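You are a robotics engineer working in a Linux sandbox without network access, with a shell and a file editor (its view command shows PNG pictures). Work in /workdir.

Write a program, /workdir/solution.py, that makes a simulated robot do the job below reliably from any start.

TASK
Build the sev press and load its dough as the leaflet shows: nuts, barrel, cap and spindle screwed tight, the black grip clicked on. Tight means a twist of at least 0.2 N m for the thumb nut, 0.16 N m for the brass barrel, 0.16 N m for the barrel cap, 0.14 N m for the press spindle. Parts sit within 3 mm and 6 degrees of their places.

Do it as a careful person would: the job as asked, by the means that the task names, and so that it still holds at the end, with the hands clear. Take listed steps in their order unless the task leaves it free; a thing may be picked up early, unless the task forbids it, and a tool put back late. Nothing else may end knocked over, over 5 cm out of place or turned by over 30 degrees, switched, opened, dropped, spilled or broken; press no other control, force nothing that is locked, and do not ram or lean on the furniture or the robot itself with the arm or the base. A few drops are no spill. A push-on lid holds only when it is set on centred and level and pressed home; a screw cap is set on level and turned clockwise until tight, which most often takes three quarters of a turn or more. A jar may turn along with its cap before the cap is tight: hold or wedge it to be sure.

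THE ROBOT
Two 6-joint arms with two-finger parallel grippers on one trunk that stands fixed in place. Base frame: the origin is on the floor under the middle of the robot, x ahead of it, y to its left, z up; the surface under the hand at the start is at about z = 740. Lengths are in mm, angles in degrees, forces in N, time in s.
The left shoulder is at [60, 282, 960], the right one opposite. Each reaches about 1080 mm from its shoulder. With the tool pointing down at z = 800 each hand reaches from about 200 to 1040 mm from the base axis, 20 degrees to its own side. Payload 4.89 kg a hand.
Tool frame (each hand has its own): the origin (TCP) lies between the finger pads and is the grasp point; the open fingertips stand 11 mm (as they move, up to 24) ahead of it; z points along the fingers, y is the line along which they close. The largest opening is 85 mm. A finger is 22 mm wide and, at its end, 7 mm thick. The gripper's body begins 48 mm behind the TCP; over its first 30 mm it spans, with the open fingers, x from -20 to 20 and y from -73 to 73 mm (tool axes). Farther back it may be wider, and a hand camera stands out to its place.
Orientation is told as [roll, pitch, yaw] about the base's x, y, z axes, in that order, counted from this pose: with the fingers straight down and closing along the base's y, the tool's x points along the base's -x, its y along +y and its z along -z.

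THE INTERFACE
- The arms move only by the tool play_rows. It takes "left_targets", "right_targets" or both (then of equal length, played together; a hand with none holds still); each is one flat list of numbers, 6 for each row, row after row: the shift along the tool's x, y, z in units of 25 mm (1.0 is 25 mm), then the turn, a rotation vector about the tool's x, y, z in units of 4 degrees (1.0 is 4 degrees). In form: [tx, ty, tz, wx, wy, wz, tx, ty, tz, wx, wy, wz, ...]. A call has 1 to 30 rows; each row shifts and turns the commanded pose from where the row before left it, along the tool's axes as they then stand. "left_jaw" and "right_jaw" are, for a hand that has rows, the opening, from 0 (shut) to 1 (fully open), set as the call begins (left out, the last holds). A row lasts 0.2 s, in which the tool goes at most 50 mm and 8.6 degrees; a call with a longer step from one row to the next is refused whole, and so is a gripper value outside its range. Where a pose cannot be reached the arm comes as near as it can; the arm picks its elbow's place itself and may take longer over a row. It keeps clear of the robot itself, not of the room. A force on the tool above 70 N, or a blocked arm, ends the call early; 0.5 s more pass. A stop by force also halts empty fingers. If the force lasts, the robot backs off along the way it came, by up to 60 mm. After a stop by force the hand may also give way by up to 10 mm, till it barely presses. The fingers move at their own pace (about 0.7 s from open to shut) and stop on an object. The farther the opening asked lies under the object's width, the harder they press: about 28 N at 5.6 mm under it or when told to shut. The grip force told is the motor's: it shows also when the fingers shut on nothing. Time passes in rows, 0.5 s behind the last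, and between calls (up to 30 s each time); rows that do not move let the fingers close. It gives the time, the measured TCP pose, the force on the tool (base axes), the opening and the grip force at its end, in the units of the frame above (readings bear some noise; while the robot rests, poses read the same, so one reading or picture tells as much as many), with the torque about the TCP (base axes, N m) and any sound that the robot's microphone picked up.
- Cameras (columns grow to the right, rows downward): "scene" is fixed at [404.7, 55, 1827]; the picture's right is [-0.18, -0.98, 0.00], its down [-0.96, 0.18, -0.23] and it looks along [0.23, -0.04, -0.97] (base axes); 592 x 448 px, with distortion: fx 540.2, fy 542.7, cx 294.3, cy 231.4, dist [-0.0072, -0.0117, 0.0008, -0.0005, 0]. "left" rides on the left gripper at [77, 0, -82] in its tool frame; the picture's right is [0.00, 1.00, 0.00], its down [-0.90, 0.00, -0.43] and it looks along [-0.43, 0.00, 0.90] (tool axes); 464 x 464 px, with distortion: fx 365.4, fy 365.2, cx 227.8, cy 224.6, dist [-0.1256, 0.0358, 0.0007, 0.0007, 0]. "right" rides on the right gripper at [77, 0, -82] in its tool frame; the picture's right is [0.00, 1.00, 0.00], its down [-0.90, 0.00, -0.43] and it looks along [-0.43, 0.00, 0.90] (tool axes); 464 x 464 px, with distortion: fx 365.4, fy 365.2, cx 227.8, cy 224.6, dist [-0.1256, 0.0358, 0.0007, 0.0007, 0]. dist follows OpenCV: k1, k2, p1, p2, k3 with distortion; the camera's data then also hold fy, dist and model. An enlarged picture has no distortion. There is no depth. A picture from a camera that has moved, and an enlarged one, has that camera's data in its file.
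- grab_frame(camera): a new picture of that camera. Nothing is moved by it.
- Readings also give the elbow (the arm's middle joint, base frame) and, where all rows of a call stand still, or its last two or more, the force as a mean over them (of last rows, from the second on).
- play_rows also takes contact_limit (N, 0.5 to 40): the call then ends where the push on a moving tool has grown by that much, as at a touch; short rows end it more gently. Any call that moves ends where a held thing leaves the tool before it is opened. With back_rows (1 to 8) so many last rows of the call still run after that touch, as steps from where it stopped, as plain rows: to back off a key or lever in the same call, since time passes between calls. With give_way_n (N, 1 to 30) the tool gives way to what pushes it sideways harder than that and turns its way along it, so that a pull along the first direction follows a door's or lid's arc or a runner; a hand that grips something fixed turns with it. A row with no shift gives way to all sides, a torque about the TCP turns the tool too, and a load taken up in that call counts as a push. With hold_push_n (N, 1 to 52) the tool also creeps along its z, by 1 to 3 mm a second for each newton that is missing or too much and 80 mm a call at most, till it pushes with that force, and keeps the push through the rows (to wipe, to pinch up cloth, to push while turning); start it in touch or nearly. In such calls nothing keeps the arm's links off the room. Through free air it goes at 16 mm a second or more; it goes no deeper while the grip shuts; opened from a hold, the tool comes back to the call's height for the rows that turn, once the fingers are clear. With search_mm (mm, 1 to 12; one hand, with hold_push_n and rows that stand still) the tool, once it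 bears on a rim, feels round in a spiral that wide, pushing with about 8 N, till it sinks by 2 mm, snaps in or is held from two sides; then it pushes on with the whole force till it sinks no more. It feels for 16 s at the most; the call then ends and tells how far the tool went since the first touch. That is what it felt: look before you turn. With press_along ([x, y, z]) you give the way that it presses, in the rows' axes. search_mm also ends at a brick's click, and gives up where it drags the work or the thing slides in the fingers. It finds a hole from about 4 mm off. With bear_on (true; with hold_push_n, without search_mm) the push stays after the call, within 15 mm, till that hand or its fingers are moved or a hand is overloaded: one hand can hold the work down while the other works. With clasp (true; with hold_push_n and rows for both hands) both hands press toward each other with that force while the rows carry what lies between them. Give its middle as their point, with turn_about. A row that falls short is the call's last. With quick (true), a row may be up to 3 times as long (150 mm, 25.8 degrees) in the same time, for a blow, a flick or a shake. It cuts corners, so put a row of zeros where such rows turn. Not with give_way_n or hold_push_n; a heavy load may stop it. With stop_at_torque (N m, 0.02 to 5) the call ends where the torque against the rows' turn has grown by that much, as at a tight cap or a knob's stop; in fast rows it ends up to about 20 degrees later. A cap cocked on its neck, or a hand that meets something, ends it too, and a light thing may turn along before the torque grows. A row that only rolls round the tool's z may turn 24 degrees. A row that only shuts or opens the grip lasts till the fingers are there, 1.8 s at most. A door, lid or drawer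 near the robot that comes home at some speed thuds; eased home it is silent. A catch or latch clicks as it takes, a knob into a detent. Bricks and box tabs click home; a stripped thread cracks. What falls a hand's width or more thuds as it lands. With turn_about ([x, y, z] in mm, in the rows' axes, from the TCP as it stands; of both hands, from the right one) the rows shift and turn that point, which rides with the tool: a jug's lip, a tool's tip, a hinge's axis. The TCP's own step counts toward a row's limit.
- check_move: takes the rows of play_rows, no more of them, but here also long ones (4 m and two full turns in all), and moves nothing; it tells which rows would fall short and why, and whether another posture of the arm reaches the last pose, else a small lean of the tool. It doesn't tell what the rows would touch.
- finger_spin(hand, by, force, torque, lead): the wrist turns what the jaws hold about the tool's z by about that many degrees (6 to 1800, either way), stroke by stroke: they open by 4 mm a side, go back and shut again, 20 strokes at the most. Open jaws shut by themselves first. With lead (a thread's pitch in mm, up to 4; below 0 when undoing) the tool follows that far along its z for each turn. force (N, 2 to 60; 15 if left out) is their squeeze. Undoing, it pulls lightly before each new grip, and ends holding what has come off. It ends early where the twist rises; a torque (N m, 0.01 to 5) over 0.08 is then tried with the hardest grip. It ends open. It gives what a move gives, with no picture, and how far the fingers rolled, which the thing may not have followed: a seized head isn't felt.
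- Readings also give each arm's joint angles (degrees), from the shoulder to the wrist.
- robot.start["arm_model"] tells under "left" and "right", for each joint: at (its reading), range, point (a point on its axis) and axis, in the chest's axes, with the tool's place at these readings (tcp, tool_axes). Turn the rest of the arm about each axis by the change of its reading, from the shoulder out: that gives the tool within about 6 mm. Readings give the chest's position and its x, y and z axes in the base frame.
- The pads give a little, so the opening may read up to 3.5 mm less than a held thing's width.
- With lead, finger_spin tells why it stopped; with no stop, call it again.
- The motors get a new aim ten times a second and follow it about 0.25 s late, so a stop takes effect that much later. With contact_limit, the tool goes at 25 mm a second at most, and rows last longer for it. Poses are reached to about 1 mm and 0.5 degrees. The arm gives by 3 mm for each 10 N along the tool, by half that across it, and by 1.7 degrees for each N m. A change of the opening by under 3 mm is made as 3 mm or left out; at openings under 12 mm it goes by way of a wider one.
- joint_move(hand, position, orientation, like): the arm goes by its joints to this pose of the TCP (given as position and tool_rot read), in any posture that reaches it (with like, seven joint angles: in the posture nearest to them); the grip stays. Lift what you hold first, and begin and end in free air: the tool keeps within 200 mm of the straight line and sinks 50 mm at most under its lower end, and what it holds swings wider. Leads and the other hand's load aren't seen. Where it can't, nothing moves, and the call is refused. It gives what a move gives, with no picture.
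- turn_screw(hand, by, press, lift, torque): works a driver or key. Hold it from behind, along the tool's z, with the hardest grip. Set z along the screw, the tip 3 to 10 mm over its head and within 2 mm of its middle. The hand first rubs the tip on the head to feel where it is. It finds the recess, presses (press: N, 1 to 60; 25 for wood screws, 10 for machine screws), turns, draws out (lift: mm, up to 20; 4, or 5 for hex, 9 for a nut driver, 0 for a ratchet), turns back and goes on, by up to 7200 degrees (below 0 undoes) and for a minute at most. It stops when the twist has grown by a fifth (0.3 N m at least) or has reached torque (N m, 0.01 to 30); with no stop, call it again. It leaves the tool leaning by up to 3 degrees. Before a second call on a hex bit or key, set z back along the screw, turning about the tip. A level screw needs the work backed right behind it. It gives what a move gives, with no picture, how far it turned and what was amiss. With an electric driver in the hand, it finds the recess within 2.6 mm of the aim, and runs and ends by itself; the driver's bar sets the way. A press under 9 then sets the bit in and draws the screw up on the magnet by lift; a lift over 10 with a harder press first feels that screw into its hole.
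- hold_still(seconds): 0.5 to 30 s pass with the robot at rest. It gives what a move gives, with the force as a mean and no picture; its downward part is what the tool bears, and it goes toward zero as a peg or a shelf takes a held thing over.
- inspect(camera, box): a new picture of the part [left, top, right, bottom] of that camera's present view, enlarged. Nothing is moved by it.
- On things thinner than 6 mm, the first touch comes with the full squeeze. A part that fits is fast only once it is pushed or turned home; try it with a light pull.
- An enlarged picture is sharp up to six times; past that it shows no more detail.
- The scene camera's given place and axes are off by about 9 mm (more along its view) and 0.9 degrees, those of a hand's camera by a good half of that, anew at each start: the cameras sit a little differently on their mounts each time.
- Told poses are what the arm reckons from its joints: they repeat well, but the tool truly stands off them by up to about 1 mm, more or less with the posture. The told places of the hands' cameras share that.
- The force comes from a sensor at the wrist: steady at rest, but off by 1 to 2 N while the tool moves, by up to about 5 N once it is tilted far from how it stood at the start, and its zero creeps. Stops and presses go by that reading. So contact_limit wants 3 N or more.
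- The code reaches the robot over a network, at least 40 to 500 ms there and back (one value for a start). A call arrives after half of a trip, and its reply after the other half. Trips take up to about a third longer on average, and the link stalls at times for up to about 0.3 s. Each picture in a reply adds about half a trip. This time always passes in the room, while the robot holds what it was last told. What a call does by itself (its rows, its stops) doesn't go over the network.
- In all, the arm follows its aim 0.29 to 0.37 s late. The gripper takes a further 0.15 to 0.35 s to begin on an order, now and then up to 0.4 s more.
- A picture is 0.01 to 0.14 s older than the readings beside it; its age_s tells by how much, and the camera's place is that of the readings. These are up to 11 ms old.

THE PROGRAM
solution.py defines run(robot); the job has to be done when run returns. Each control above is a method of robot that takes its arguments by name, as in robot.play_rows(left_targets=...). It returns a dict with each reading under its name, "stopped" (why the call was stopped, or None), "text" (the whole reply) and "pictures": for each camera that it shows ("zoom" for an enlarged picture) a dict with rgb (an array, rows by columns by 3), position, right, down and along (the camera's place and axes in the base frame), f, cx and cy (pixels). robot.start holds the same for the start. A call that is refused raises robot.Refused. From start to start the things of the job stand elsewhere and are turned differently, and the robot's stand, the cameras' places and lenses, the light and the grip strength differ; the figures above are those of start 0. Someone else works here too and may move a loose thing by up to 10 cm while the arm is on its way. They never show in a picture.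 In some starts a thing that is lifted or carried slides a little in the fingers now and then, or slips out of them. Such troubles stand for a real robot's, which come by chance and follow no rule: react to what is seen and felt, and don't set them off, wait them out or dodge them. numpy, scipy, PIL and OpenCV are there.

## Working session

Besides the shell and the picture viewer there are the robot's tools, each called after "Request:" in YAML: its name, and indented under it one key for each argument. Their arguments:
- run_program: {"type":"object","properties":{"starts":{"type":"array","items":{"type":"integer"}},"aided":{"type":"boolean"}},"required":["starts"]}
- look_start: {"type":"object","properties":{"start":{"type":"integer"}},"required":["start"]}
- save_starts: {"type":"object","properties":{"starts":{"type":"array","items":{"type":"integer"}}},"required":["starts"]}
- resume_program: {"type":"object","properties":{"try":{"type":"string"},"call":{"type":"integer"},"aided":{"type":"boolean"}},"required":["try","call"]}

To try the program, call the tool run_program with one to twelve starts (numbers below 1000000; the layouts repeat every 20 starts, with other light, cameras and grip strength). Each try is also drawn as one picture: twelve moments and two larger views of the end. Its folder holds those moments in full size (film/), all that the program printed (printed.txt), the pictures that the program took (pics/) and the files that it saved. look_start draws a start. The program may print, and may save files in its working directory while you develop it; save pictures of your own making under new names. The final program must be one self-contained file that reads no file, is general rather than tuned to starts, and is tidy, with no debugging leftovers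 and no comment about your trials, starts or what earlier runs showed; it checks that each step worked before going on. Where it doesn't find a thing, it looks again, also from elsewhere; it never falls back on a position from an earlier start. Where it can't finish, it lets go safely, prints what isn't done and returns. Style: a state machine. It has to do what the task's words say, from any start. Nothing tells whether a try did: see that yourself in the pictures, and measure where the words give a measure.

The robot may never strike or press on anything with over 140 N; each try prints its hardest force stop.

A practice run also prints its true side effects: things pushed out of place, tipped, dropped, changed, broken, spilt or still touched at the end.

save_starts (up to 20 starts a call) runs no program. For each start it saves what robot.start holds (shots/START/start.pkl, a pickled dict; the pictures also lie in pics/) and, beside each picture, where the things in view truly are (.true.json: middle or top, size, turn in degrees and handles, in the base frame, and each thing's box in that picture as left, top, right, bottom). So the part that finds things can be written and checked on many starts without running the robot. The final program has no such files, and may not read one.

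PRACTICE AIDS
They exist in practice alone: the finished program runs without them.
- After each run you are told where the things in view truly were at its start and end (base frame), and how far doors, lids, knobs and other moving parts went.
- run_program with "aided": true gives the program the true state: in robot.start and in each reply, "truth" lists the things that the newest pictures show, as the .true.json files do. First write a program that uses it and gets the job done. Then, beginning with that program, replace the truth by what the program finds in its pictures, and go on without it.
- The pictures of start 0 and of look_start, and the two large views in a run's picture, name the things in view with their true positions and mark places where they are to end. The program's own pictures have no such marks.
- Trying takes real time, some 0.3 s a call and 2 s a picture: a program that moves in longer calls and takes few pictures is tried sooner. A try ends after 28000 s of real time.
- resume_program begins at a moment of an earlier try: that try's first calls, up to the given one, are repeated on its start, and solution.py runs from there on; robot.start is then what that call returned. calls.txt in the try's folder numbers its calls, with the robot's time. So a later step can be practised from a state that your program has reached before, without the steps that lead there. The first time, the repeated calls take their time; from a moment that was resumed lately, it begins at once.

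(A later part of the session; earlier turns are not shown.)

Request:
run_program:
  starts: [21,23,30,33,34,24,25,27,28,29]
  aided: true

```text
start 21: the program ran to its end; ended at 1052 s after 576 calls; force stops 0; side effects: none; picture: runs/018_start21/film.png
truly, at the start (base frame, mm): press base middle [753.0, 146.0, 774.0], turned -88.0 degrees; catch dish middle [815.0, 310.0, 761.0], turned -90.0 degrees; leg sleeve middle [683.0, 310.0, 770.0], turned 170.0 degrees; leg sleeve middle [720.0, 323.0, 770.0], turned 148.0 degrees; leg sleeve middle [847.0, 374.0, 770.0], turned -102.0 degrees; three-armed cradle middle [691.0, 516.0, 756.0], turned -12.0 degrees; steel die middle [611.0, -56.0, 755.0], turned -47.0 degrees; dough roll middle [747.0, -254.0, 768.0], turned 178.0 degrees; white piston middle [725.0, -45.0, 760.0], turned -90.0 degrees; thumb nut middle [613.0, 246.0, 752.0], turned 4.0 degrees; thumb nut middle [625.0, 350.0, 756.0], turned -90.0 degrees; thumb nut middle [625.0, 410.0, 756.0], turned -90.0 degrees; brass barrel middle [875.0, -158.0, 780.0], turned -134.0 degrees; barrel cap middle [651.0, -148.0, 759.0], turned 88.0 degrees; press spindle middle [854.0, -31.0, 759.0], turned -21.0 degrees; black hand grip middle [460.0, -164.0, 753.0], turned 49.0 degrees
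truly, at the end (base frame, mm): press base middle [753.0, 146.0, 774.0], turned -89.0 degrees; catch dish middle [752.0, 145.0, 764.0], turned -94.0 degrees; leg sleeve middle [812.0, 147.0, 773.0], turned 143.0 degrees; leg sleeve middle [724.0, 94.0, 773.0], turned 82.0 degrees; leg sleeve middle [721.0, 196.0, 773.0], turned -83.0 degrees; three-armed cradle middle [767.0, 147.0, 801.0], turned -89.0 degrees; thumb nut middle [813.0, 147.0, 809.0], turned 107.0 degrees; thumb nut middle [724.0, 93.0, 809.0], turned -125.0 degrees; thumb nut middle [721.0, 197.0, 809.0], turned -118.0 degrees; brass barrel middle [752.0, 146.0, 836.0], turned -92.0 degrees; barrel cap middle [752.0, 146.0, 872.0], turned 123.0 degrees; black hand grip middle [752.0, 146.0, 937.0], turned 77.0 degrees; yellow t-shirt middle [683.0, -491.0, 772.0], its own corners (two of the hem, then the upper outer ends) [[604.0, -495.0, 741.0], [676.0, -487.0, 741.0], [732.0, -589.0, 741.0], [628.0, -414.0, 741.0]], the middle of its top edge [767.0, -514.0, 745.0], 21% lying open; leg board middle [730.0, 395.0, 748.0], turned -90.0 degrees
The press is built and loaded.
time 1051.8 calls 576

start 23: the program ran to its end; ended at 1043 s after 504 calls; force stops 0; side effects: none; picture: runs/018_start23/film.png
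truly, at the start (base frame, mm): press base middle [688.0, 155.0, 774.0], turned -4.0 degrees; catch dish middle [736.0, 317.0, 761.0], turned 144.0 degrees; leg sleeve middle [635.0, 290.0, 770.0], turned -90.0 degrees; leg sleeve middle [661.0, 507.0, 770.0], turned -95.0 degrees; leg sleeve middle [614.0, 392.0, 770.0], turned 154.0 degrees; three-armed cradle middle [772.0, 473.0, 762.0], turned 114.0 degrees; steel die middle [540.0, -27.0, 754.0], turned 51.0 degrees; dough roll middle [761.0, -155.0, 768.0], turned -171.0 degrees; white piston middle [624.0, -25.0, 760.0], turned -10.0 degrees; thumb nut middle [575.0, 290.0, 756.0], turned -90.0 degrees; thumb nut middle [575.0, 350.0, 756.0], turned -90.0 degrees; thumb nut middle [575.0, 410.0, 756.0], turned -90.0 degrees; brass barrel middle [783.0, -228.0, 782.0], turned 78.0 degrees; barrel cap middle [577.0, -120.0, 759.0], turned 65.0 degrees; press spindle middle [703.0, -289.0, 750.0], turned -89.0 degrees; black hand grip middle [449.0, -247.0, 753.0], turned -105.0 degrees
truly, at the end (base frame, mm): press base middle [688.0, 155.0, 774.0], turned -4.0 degrees; catch dish middle [689.0, 155.0, 764.0], turned 112.0 degrees; leg sleeve middle [634.0, 128.0, 773.0], turned -115.0 degrees; leg sleeve middle [692.0, 214.0, 773.0], turned -112.0 degrees; leg sleeve middle [738.0, 121.0, 773.0], turned 138.0 degrees; three-armed cradle middle [675.0, 148.0, 801.0], turned 116.0 degrees; thumb nut middle [634.0, 129.0, 809.0], turned -124.0 degrees; thumb nut middle [692.0, 215.0, 809.0], turned -95.0 degrees; thumb nut middle [738.0, 122.0, 809.0], turned -120.0 degrees; brass barrel middle [689.0, 154.0, 835.0], turned 106.0 degrees; barrel cap middle [689.0, 154.0, 871.0], turned 78.0 degrees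; black hand grip middle [689.0, 154.0, 937.0], turned -79.0 degrees; yellow t-shirt middle [633.0, -491.0, 772.0], its own corners (two of the hem, then the upper outer ends) [[554.0, -495.0, 741.0], [626.0, -487.0, 741.0], [682.0, -589.0, 741.0], [578.0, -414.0, 741.0]], the middle of its top edge [717.0, -514.0, 745.0], 21% lying open; leg board middle [680.0, 395.0, 748.0], turned -90.0 degrees; blue napkin middle [642.0, 718.0, 765.0], its own corners [[600.0, 726.0, 741.0], [638.0, 828.0, 741.0], [592.0, 737.0, 789.0], [707.0, 594.0, 743.0]], 21% lying open
The press is built and loaded.
time 1043.2 calls 504

start 30: the program ran to its end; ended at 1232 s after 747 calls; force stops 0; side effects: none; picture: runs/018_start30/film.png
truly, at the start (base frame, mm): press base middle [750.0, 98.0, 774.0], turned -87.0 degrees; catch dish middle [815.0, 260.0, 761.0], turned -90.0 degrees; leg sleeve middle [676.0, 255.0, 770.0], turned 160.0 degrees; leg sleeve middle [750.0, 267.0, 770.0], turned 38.0 degrees; leg sleeve middle [678.0, 301.0, 770.0], turned 94.0 degrees; three-armed cradle middle [824.0, 412.0, 761.0], turned -128.0 degrees; steel die middle [604.0, -97.0, 755.0], turned -38.0 degrees; dough roll middle [909.0, -182.0, 759.0], turned -88.0 degrees; white piston middle [803.0, -37.0, 756.0], turned 17.0 degrees; thumb nut middle [625.0, 240.0, 756.0], turned -90.0 degrees; thumb nut middle [625.0, 300.0, 756.0], turned -90.0 degrees; thumb nut middle [625.0, 342.0, 756.0], turned -21.0 degrees; brass barrel middle [676.0, -263.0, 782.0], turned 87.0 degrees; barrel cap middle [640.0, -185.0, 759.0], turned -90.0 degrees; press spindle middle [767.0, -96.0, 760.0], turned 36.0 degrees; black hand grip middle [561.0, -223.0, 753.0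], turned 88.0 degrees
truly, at the end (base frame, mm): press base middle [750.0, 97.0, 774.0], turned -86.0 degrees; catch dish middle [750.0, 97.0, 764.0], turned -89.0 degrees; leg sleeve middle [723.0, 43.0, 773.0], turned 133.0 degrees; leg sleeve middle [810.0, 101.0, 773.0], turned 12.0 degrees; leg sleeve middle [717.0, 147.0, 773.0], turned 118.0 degrees; three-armed cradle middle [743.0, 84.0, 801.0], turned 153.0 degrees; white piston middle [750.0, 98.0, 854.0], turned 15.0 degrees; thumb nut middle [717.0, 147.0, 809.0], turned -107.0 degrees; thumb nut middle [723.0, 44.0, 809.0], turned -123.0 degrees; thumb nut middle [810.0, 101.0, 809.0], turned -50.0 degrees; brass barrel middle [750.0, 97.0, 835.0], turned 112.0 degrees; barrel cap middle [750.0, 97.0, 871.0], turned -65.0 degrees; press spindle middle [750.0, 97.0, 900.0], turned 36.0 degrees; black hand grip middle [750.0, 97.0, 947.0], turned -177.0 degrees; yellow t-shirt middle [683.0, -541.0, 772.0], its own corners (two of the hem, then the upper outer ends) [[604.0, -545.0, 741.0], [676.0, -537.0, 741.0], [732.0, -639.0, 741.0], [628.0, -464.0, 741.0]], the middle of its top edge [767.0, -564.0, 745.0], 21% lying open; blue napkin middle [692.0, 668.0, 765.0], its own corners [[650.0, 676.0, 741.0], [688.0, 778.0, 741.0], [642.0, 687.0, 789.0], [757.0, 544.0, 743.0]], 21% lying open
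black hand grip: it is not where it was seen
black hand grip: a move was stopped (stopped in row 9 (right hand): the held thing left the tool; the commanded pose is now the measured one)
black hand grip: a move was stopped (stopped in row 11 (right hand): the held thing left the tool; the commanded pose is now the measured one)
black hand grip: the fingertips did not reach its top
black hand grip: it is not in sight
black hand grip: it is not in sight
black hand grip: it is not in sight
Not done: black hand grip
time 1232.3 calls 747

start 33: the program ran to its end; ended at 984 s after 496 calls; force stops 0; side effects: none; picture: runs/018_start33/film.png
truly, at the start (base frame, mm): press base middle [675.0, 2.0, 774.0], turned -94.0 degrees; catch dish middle [765.0, 210.0, 761.0], turned -90.0 degrees; leg sleeve middle [664.0, 192.0, 770.0], turned 177.0 degrees; leg sleeve middle [587.0, 366.0, 770.0], turned -172.0 degrees; leg sleeve middle [639.0, 383.0, 770.0], turned 113.0 degrees; three-armed cradle middle [753.0, 364.0, 763.0], turned -136.0 degrees; steel die middle [585.0, -145.0, 755.0], turned -90.0 degrees; dough roll middle [744.0, -348.0, 768.0], turned 124.0 degrees; white piston middle [675.0, -145.0, 760.0], turned -90.0 degrees; thumb nut middle [600.0, 209.0, 756.0], turned -4.0 degrees; thumb nut middle [575.0, 250.0, 756.0], turned -90.0 degrees; thumb nut middle [575.0, 310.0, 756.0], turned -90.0 degrees; brass barrel middle [801.0, -240.0, 782.0], turned 73.0 degrees; barrel cap middle [601.0, -221.0, 759.0], turned -69.0 degrees; press spindle middle [749.0, -133.0, 759.0], turned 5.0 degrees; black hand grip middle [536.0, -344.0, 759.0], turned 145.0 degrees
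truly, at the end (base frame, mm): press base middle [675.0, 2.0, 774.0], turned -94.0 degrees; catch dish middle [675.0, 2.0, 764.0], turned -94.0 degrees; leg sleeve middle [641.0, -48.0, 773.0], turned 150.0 degrees; leg sleeve middle [734.0, -2.0, 773.0], turned 146.0 degrees; leg sleeve middle [648.0, 56.0, 773.0], turned 129.0 degrees; three-armed cradle middle [667.0, -10.0, 801.0], turned 146.0 degrees; thumb nut middle [648.0, 56.0, 809.0], turned -25.0 degrees; thumb nut middle [641.0, -47.0, 809.0], turned -108.0 degrees; thumb nut middle [735.0, -2.0, 809.0], turned -107.0 degrees; brass barrel middle [675.0, 2.0, 835.0], turned 103.0 degrees; barrel cap middle [675.0, 2.0, 871.0], turned -39.0 degrees; black hand grip middle [675.0, 2.0, 937.0], turned 176.0 degrees; yellow t-shirt middle [633.0, -590.0, 772.0], its own corners (two of the hem, then the upper outer ends) [[554.0, -595.0, 741.0], [626.0, -587.0, 741.0], [682.0, -689.0, 741.0], [579.0, -513.0, 741.0]], the middle of its top edge [717.0, -613.0, 745.0], 21% lying open; blue napkin middle [641.0, 618.0, 765.0], its own corners [[600.0, 626.0, 741.0], [638.0, 728.0, 741.0], [592.0, 637.0, 789.0], [707.0, 494.0, 743.0]], 21% lying open; leg board middle [680.0, 295.0, 748.0], turned -90.0 degrees
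The press is built and loaded.
time 983.6 calls 496

start 34: the program ran to its end; ended at 903 s after 516 calls; force stops 0; side effects: none; picture: runs/018_start34/film.png
truly, at the start (base frame, mm): press base middle [619.0, 5.0, 774.0], turned -94.0 degrees; catch dish middle [715.0, 160.0, 761.0], turned -90.0 degrees; leg sleeve middle [629.0, 158.0, 770.0], turned -52.0 degrees; leg sleeve middle [598.0, 334.0, 770.0], turned -86.0 degrees; leg sleeve middle [584.0, 283.0, 770.0], turned -148.0 degrees; three-armed cradle middle [727.0, 337.0, 761.0], turned 82.0 degrees; steel die middle [488.0, -173.0, 753.0], turned -17.0 degrees; dough roll middle [643.0, -313.0, 768.0], turned -111.0 degrees; white piston middle [550.0, -428.0, 758.0], turned 84.0 degrees; thumb nut middle [525.0, 140.0, 756.0], turned -90.0 degrees; thumb nut middle [525.0, 200.0, 756.0], turned -90.0 degrees; thumb nut middle [501.0, 334.0, 756.0], turned 135.0 degrees; brass barrel middle [778.0, -320.0, 779.0], turned 11.0 degrees; barrel cap middle [540.0, -285.0, 759.0], turned -90.0 degrees; press spindle middle [738.0, -156.0, 754.0], turned 34.0 degrees; black hand grip middle [406.0, -321.0, 753.0], turned 16.0 degrees
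truly, at the end (base frame, mm): press base middle [618.0, 4.0, 774.0], turned -95.0 degrees; catch dish middle [618.0, 4.0, 764.0], turned -90.0 degrees; leg sleeve middle [677.0, -1.0, 773.0], turned -72.0 degrees; leg sleeve middle [593.0, 58.0, 773.0], turned -68.0 degrees; leg sleeve middle [583.0, -45.0, 773.0], turned 171.0 degrees; three-armed cradle middle [611.0, 18.0, 801.0], turned 25.0 degrees; thumb nut middle [592.0, 59.0, 809.0], turned -101.0 degrees; thumb nut middle [584.0, -45.0, 809.0], turned -141.0 degrees; thumb nut middle [678.0, 0.0, 809.0], turned 95.0 degrees; brass barrel middle [618.0, 4.0, 835.0], turned 39.0 degrees; barrel cap middle [618.0, 4.0, 871.0], turned -57.0 degrees; black hand grip middle [618.0, 4.0, 937.0], turned 41.0 degrees; blue napkin middle [592.0, 568.0, 765.0], its own corners [[550.0, 576.0, 741.0], [588.0, 678.0, 741.0], [542.0, 587.0, 789.0], [657.0, 444.0, 743.0]], 21% lying open; yellow t-shirt middle [583.0, -641.0, 772.0], its own corners (two of the hem, then the upper outer ends) [[504.0, -645.0, 741.0], [576.0, -637.0, 741.0], [632.0, -739.0, 741.0], [528.0, -564.0, 741.0]], the middle of its top edge [667.0, -664.0, 745.0], 21% lying open; barrel board middle [630.0, -285.0, 754.0], turned -90.0 degrees; leg board middle [630.0, 245.0, 748.0], turned -90.0 degrees
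The press is built and loaded.
time 902.8 calls 516

start 24: the program ran to its end; ended at 890 s after 503 calls; force stops 0; side effects: none; picture: runs/018_start24/film.png
truly, at the start (base frame, mm): press base middle [639.0, 84.0, 774.0], turned -104.0 degrees; catch dish middle [715.0, 260.0, 761.0], turned -90.0 degrees; leg sleeve middle [630.0, 252.0, 770.0], turned 34.0 degrees; leg sleeve middle [585.0, 295.0, 770.0], turned -90.0 degrees; leg sleeve middle [592.0, 435.0, 770.0], turned -50.0 degrees; three-armed cradle middle [696.0, 422.0, 764.0], turned -6.0 degrees; steel die middle [535.0, -95.0, 755.0], turned -90.0 degrees; dough roll middle [639.0, -262.0, 768.0], turned -41.0 degrees; white piston middle [604.0, -91.0, 760.0], turned -29.0 degrees; thumb nut middle [546.0, 222.0, 756.0], turned 2.0 degrees; thumb nut middle [525.0, 300.0, 756.0], turned -90.0 degrees; thumb nut middle [522.0, 394.0, 756.0], turned 10.0 degrees; brass barrel middle [742.0, -213.0, 782.0], turned 134.0 degrees; barrel cap middle [556.0, -182.0, 759.0], turned -96.0 degrees; press spindle middle [723.0, -63.0, 759.0], turned 17.0 degrees; black hand grip middle [399.0, -176.0, 753.0], turned -109.0 degrees
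truly, at the end (base frame, mm): press base middle [639.0, 84.0, 774.0], turned -104.0 degrees; catch dish middle [640.0, 83.0, 764.0], turned -101.0 degrees; leg sleeve middle [698.0, 70.0, 773.0], turned -6.0 degrees; leg sleeve middle [598.0, 41.0, 773.0], turned -132.0 degrees; leg sleeve middle [623.0, 142.0, 773.0], turned -38.0 degrees; three-armed cradle middle [635.0, 98.0, 801.0], turned 16.0 degrees; thumb nut middle [698.0, 70.0, 809.0], turned -15.0 degrees; thumb nut middle [598.0, 41.0, 809.0], turned -118.0 degrees; thumb nut middle [623.0, 142.0, 809.0], turned -25.0 degrees; brass barrel middle [639.0, 83.0, 835.0], turned 167.0 degrees; barrel cap middle [639.0, 83.0, 871.0], turned -80.0 degrees; black hand grip middle [639.0, 83.0, 937.0], turned -89.0 degrees; yellow t-shirt middle [583.0, -541.0, 772.0], its own corners (two of the hem, then the upper outer ends) [[504.0, -545.0, 741.0], [576.0, -537.0, 741.0], [632.0, -639.0, 741.0], [528.0, -464.0, 741.0]], the middle of its top edge [667.0, -564.0, 745.0], 21% lying open; blue napkin middle [592.0, 668.0, 765.0], its own corners [[550.0, 676.0, 741.0], [588.0, 778.0, 741.0], [542.0, 687.0, 789.0], [657.0, 544.0, 743.0]], 21% lying open; leg board middle [630.0, 345.0, 748.0], turned -90.0 degrees
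The press is built and loaded.
time 889.9 calls 503

start 25: the program ran to its end; ended at 377 s after 200 calls; force stops 1, the hardest at 70 N; side effects: none; picture: runs/018_start25/film.png
truly, at the start (base frame, mm): press base middle [706.0, 94.0, 774.0], turned -100.0 degrees; catch dish middle [765.0, 260.0, 761.0], turned -90.0 degrees; leg sleeve middle [635.0, 240.0, 770.0], turned -90.0 degrees; leg sleeve middle [589.0, 391.0, 770.0], turned -34.0 degrees; leg sleeve middle [700.0, 307.0, 770.0], turned -173.0 degrees; three-armed cradle middle [758.0, 433.0, 763.0], turned -139.0 degrees; steel die middle [585.0, -95.0, 755.0], turned -90.0 degrees; dough roll middle [782.0, -286.0, 768.0], turned 146.0 degrees; white piston middle [675.0, -95.0, 760.0], turned -90.0 degrees; thumb nut middle [575.0, 240.0, 756.0], turned -90.0 degrees; thumb nut middle [577.0, 313.0, 756.0], turned 77.0 degrees; thumb nut middle [552.0, 444.0, 756.0], turned -16.0 degrees; brass barrel middle [670.0, -279.0, 782.0], turned -111.0 degrees; barrel cap middle [554.0, -185.0, 759.0], turned 34.0 degrees; press spindle middle [744.0, -96.0, 759.0], turned -129.0 degrees; black hand grip middle [407.0, -265.0, 753.0], turned 176.0 degrees
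truly, at the end (base frame, mm): press base middle [704.0, 96.0, 774.0], turned -97.0 degrees; catch dish middle [703.0, 96.0, 764.0], turned -106.0 degrees; leg sleeve middle [521.0, 100.0, 761.0], turned -38.0 degrees; leg sleeve middle [589.0, 391.0, 770.0], turned -34.0 degrees; leg sleeve middle [700.0, 307.0, 770.0], turned -173.0 degrees; three-armed cradle middle [758.0, 433.0, 763.0], turned -139.0 degrees; steel die middle [585.0, -95.0, 755.0], turned -90.0 degrees; dough roll middle [782.0, -286.0, 768.0], turned 146.0 degrees; white piston middle [675.0, -95.0, 760.0], turned -90.0 degrees; thumb nut middle [575.0, 240.0, 756.0], turned -90.0 degrees; thumb nut middle [577.0, 313.0, 756.0], turned 77.0 degrees; thumb nut middle [552.0, 444.0, 756.0], turned -16.0 degrees; brass barrel middle [670.0, -279.0, 782.0], turned -111.0 degrees; barrel cap middle [554.0, -185.0, 759.0], turned 34.0 degrees; press spindle middle [744.0, -96.0, 759.0], turned -129.0 degrees; black hand grip middle [407.0, -265.0, 753.0], turned 176.0 degrees
Not done: leg sleeve, leg sleeve, leg sleeve, cradle, thumb nut, thumb nut, thumb nut, steel die, brass barrel, dough roll, white piston, barrel cap, press spindle, black hand grip
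time 377.1 calls 200

start 27: the program ran to its end; ended at 1046 s after 595 calls; force stops 0; side effects: none; picture: runs/018_start27/film.png
truly, at the start (base frame, mm): press base middle [633.0, 91.0, 774.0], turned -98.0 degrees; catch dish middle [674.0, 295.0, 761.0], turned -153.0 degrees; leg sleeve middle [499.0, 402.0, 770.0], turned 102.0 degrees; leg sleeve middle [582.0, 307.0, 770.0], turned 48.0 degrees; leg sleeve middle [587.0, 345.0, 770.0], turned -90.0 degrees; three-armed cradle middle [682.0, 445.0, 761.0], turned 21.0 degrees; steel die middle [535.0, -95.0, 755.0], turned -90.0 degrees; dough roll middle [644.0, -167.0, 768.0], turned -106.0 degrees; white piston middle [625.0, -95.0, 760.0], turned -90.0 degrees; thumb nut middle [528.0, 235.0, 756.0], turned -90.0 degrees; thumb nut middle [528.0, 295.0, 756.0], turned -90.0 degrees; thumb nut middle [527.0, 355.0, 756.0], turned -90.0 degrees; brass barrel middle [745.0, -190.0, 782.0], turned 23.0 degrees; barrel cap middle [563.0, -175.0, 759.0], turned 98.0 degrees; press spindle middle [722.0, -58.0, 760.0], turned 167.0 degrees; black hand grip middle [376.0, -217.0, 753.0], turned 53.0 degrees
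truly, at the end (base frame, mm): press base middle [633.0, 91.0, 774.0], turned -98.0 degrees; catch dish middle [633.0, 90.0, 764.0], turned -166.0 degrees; leg sleeve middle [609.0, 146.0, 773.0], turned 107.0 degrees; leg sleeve middle [692.0, 83.0, 773.0], turned 12.0 degrees; leg sleeve middle [596.0, 44.0, 773.0], turned -138.0 degrees; three-armed cradle middle [627.0, 104.0, 801.0], turned 22.0 degrees; thumb nut middle [610.0, 146.0, 809.0], turned -124.0 degrees; thumb nut middle [692.0, 83.0, 809.0], turned -118.0 degrees; thumb nut middle [596.0, 43.0, 809.0], turned -133.0 degrees; brass barrel middle [632.0, 90.0, 835.0], turned 49.0 degrees; barrel cap middle [632.0, 90.0, 871.0], turned 129.0 degrees; press spindle middle [632.0, 90.0, 900.0], turned -8.0 degrees; black hand grip middle [632.0, 90.0, 937.0], turned 82.0 degrees; yellow t-shirt middle [583.0, -541.0, 772.0], its own corners (two of the hem, then the upper outer ends) [[504.0, -545.0, 741.0], [576.0, -537.0, 741.0], [632.0, -639.0, 741.0], [528.0, -464.0, 741.0]], the middle of its top edge [667.0, -564.0, 745.0], 21% lying open; blue napkin middle [592.0, 668.0, 765.0], its own corners [[550.0, 676.0, 741.0], [588.0, 778.0, 741.0], [542.0, 687.0, 789.0], [657.0, 544.0, 743.0]], 21% lying open; leg board middle [633.0, 340.0, 748.0], turned -90.0 degrees
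press spindle: it is not where it was seen
black hand grip: it is not where it was seen
The press is built and loaded.
time 1046.2 calls 595

start 28: the program ran to its end; ended at 857 s after 531 calls; force stops 0; side effects: none; picture: runs/018_start28/film.png
truly, at the start (base frame, mm): press base middle [667.0, 21.0, 774.0], turned -102.0 degrees; catch dish middle [765.0, 224.0, 761.0], turned -86.0 degrees; leg sleeve middle [637.0, 195.0, 770.0], turned -86.0 degrees; leg sleeve middle [638.0, 374.0, 770.0], turned 0.0 degrees; leg sleeve middle [701.0, 268.0, 770.0], turned 93.0 degrees; three-armed cradle middle [759.0, 401.0, 762.0], turned -148.0 degrees; steel die middle [602.0, -138.0, 755.0], turned -100.0 degrees; dough roll middle [659.0, -222.0, 768.0], turned -157.0 degrees; white piston middle [675.0, -145.0, 760.0], turned -90.0 degrees; thumb nut middle [588.0, 170.0, 756.0], turned 78.0 degrees; thumb nut middle [573.0, 251.0, 756.0], turned -86.0 degrees; thumb nut middle [537.0, 351.0, 756.0], turned 84.0 degrees; brass barrel middle [807.0, -305.0, 782.0], turned 21.0 degrees; barrel cap middle [557.0, -225.0, 759.0], turned 41.0 degrees; press spindle middle [770.0, -145.0, 783.0], turned -90.0 degrees; black hand grip middle [460.0, -347.0, 753.0], turned -29.0 degrees
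truly, at the end (base frame, mm): press base middle [666.0, 21.0, 774.0], turned -102.0 degrees; catch dish middle [666.0, 21.0, 764.0], turned -96.0 degrees; leg sleeve middle [627.0, -23.0, 773.0], turned -117.0 degrees; leg sleeve middle [647.0, 78.0, 773.0], turned 8.0 degrees; leg sleeve middle [725.0, 9.0, 773.0], turned 59.0 degrees; three-armed cradle middle [656.0, 9.0, 801.0], turned 139.0 degrees; white piston middle [666.0, 21.0, 854.0], turned -75.0 degrees; thumb nut middle [648.0, 78.0, 809.0], turned 65.0 degrees; thumb nut middle [627.0, -24.0, 809.0], turned -115.0 degrees; thumb nut middle [725.0, 9.0, 809.0], turned 41.0 degrees; brass barrel middle [666.0, 20.0, 836.0], turned 51.0 degrees; barrel cap middle [666.0, 20.0, 871.0], turned 63.0 degrees; press spindle middle [666.0, 20.0, 900.0], turned 99.0 degrees; black hand grip middle [666.0, 20.0, 937.0], turned 4.0 degrees; yellow t-shirt middle [633.0, -591.0, 772.0], its own corners (two of the hem, then the upper outer ends) [[554.0, -595.0, 741.0], [626.0, -587.0, 741.0], [682.0, -689.0, 741.0], [578.0, -514.0, 741.0]], the middle of its top edge [717.0, -614.0, 745.0], 21% lying open; blue napkin middle [642.0, 618.0, 765.0], its own corners [[600.0, 626.0, 741.0], [638.0, 728.0, 741.0], [592.0, 637.0, 789.0], [707.0, 494.0, 743.0]], 21% lying open
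cradle: a move was stopped (stopped in row 5 (left hand): the held thing left the tool; the commanded pose is now the measured one)
The press is built and loaded.
time 856.5 calls 531

start 29: the program ran to its end; ended at 1137 s after 633 calls; force stops 0; side effects: none; picture: runs/018_start29/film.png
truly, at the start (base frame, mm): press base middle [718.0, 82.0, 774.0], turned -93.0 degrees; catch dish middle [765.0, 260.0, 761.0], turned -90.0 degrees; leg sleeve middle [673.0, 255.0, 770.0], turned 138.0 degrees; leg sleeve middle [642.0, 464.0, 770.0], turned -36.0 degrees; leg sleeve middle [646.0, 376.0, 770.0], turned -96.0 degrees; three-armed cradle middle [765.0, 392.0, 764.0], turned -116.0 degrees; steel die middle [603.0, -74.0, 755.0], turned 96.0 degrees; dough roll middle [651.0, -290.0, 768.0], turned 158.0 degrees; white piston middle [716.0, -95.0, 760.0], turned -179.0 degrees; thumb nut middle [575.0, 240.0, 756.0], turned -90.0 degrees; thumb nut middle [575.0, 300.0, 756.0], turned -90.0 degrees; thumb nut middle [617.0, 218.0, 756.0], turned 28.0 degrees; brass barrel middle [768.0, -202.0, 782.0], turned 173.0 degrees; barrel cap middle [609.0, -177.0, 759.0], turned 71.0 degrees; press spindle middle [806.0, -73.0, 761.0], turned -19.0 degrees; black hand grip middle [474.0, -239.0, 753.0], turned -40.0 degrees
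truly, at the end (base frame, mm): press base middle [718.0, 82.0, 774.0], turned -94.0 degrees; catch dish middle [718.0, 82.0, 764.0], turned -79.0 degrees; leg sleeve middle [778.0, 78.0, 773.0], turned 107.0 degrees; leg sleeve middle [691.0, 135.0, 773.0], turned -27.0 degrees; leg sleeve middle [685.0, 31.0, 773.0], turned -127.0 degrees; three-armed cradle middle [733.0, 80.0, 801.0], turned -94.0 degrees; thumb nut middle [691.0, 135.0, 809.0], turned -101.0 degrees; thumb nut middle [778.0, 78.0, 809.0], turned 63.0 degrees; thumb nut middle [684.0, 32.0, 809.0], turned 4.0 degrees; brass barrel middle [718.0, 82.0, 835.0], turned -154.0 degrees; barrel cap middle [718.0, 82.0, 871.0], turned 93.0 degrees; black hand grip middle [718.0, 82.0, 937.0], turned -18.0 degrees; yellow t-shirt middle [633.0, -541.0, 772.0], its own corners (two of the hem, then the upper outer ends) [[554.0, -545.0, 741.0], [626.0, -537.0, 741.0], [682.0, -639.0, 741.0], [578.0, -464.0, 741.0]], the middle of its top edge [717.0, -564.0, 745.0], 21% lying open; blue napkin middle [642.0, 668.0, 765.0], its own corners [[600.0, 676.0, 741.0], [638.0, 778.0, 741.0], [592.0, 687.0, 789.0], [707.0, 544.0, 743.0]], 21% lying open; leg board middle [680.0, 345.0, 748.0], turned -90.0 degrees
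catch dish: it is not where it was seen
thumb nut: a move was stopped (stopped in row 5 (left hand): the held thing left the tool; the commanded pose is now the measured one)
The press is built and loaded.
time 1137.4 calls 633
```

```bash
cd /workdir && wc -l src/* && ls runs | tail -30
```

```text
   94 src/a_head.py
  256 src/b_shapes.py
  183 src/c_vision.py
  226 src/d_arm.py
  267 src/e_survey.py
  122 src/f_world.py
   57 src/g_calib.py
  217 src/h_plan.py
  476 src/i_job.py
 1898 total
013_start2
013_start3
014_start0
014_start15
014_start2
014_start6
015_start0
015_start15
016_start0
016_start20
016_start40
016_start60
017_start21
017_start23
017_start30
017_start32
017_start33
017_start34
017_start36
017_start38
018_start21
018_start23
018_start24
018_start25
018_start27
018_start28
018_start29
018_start30
018_start33
018_start34
```

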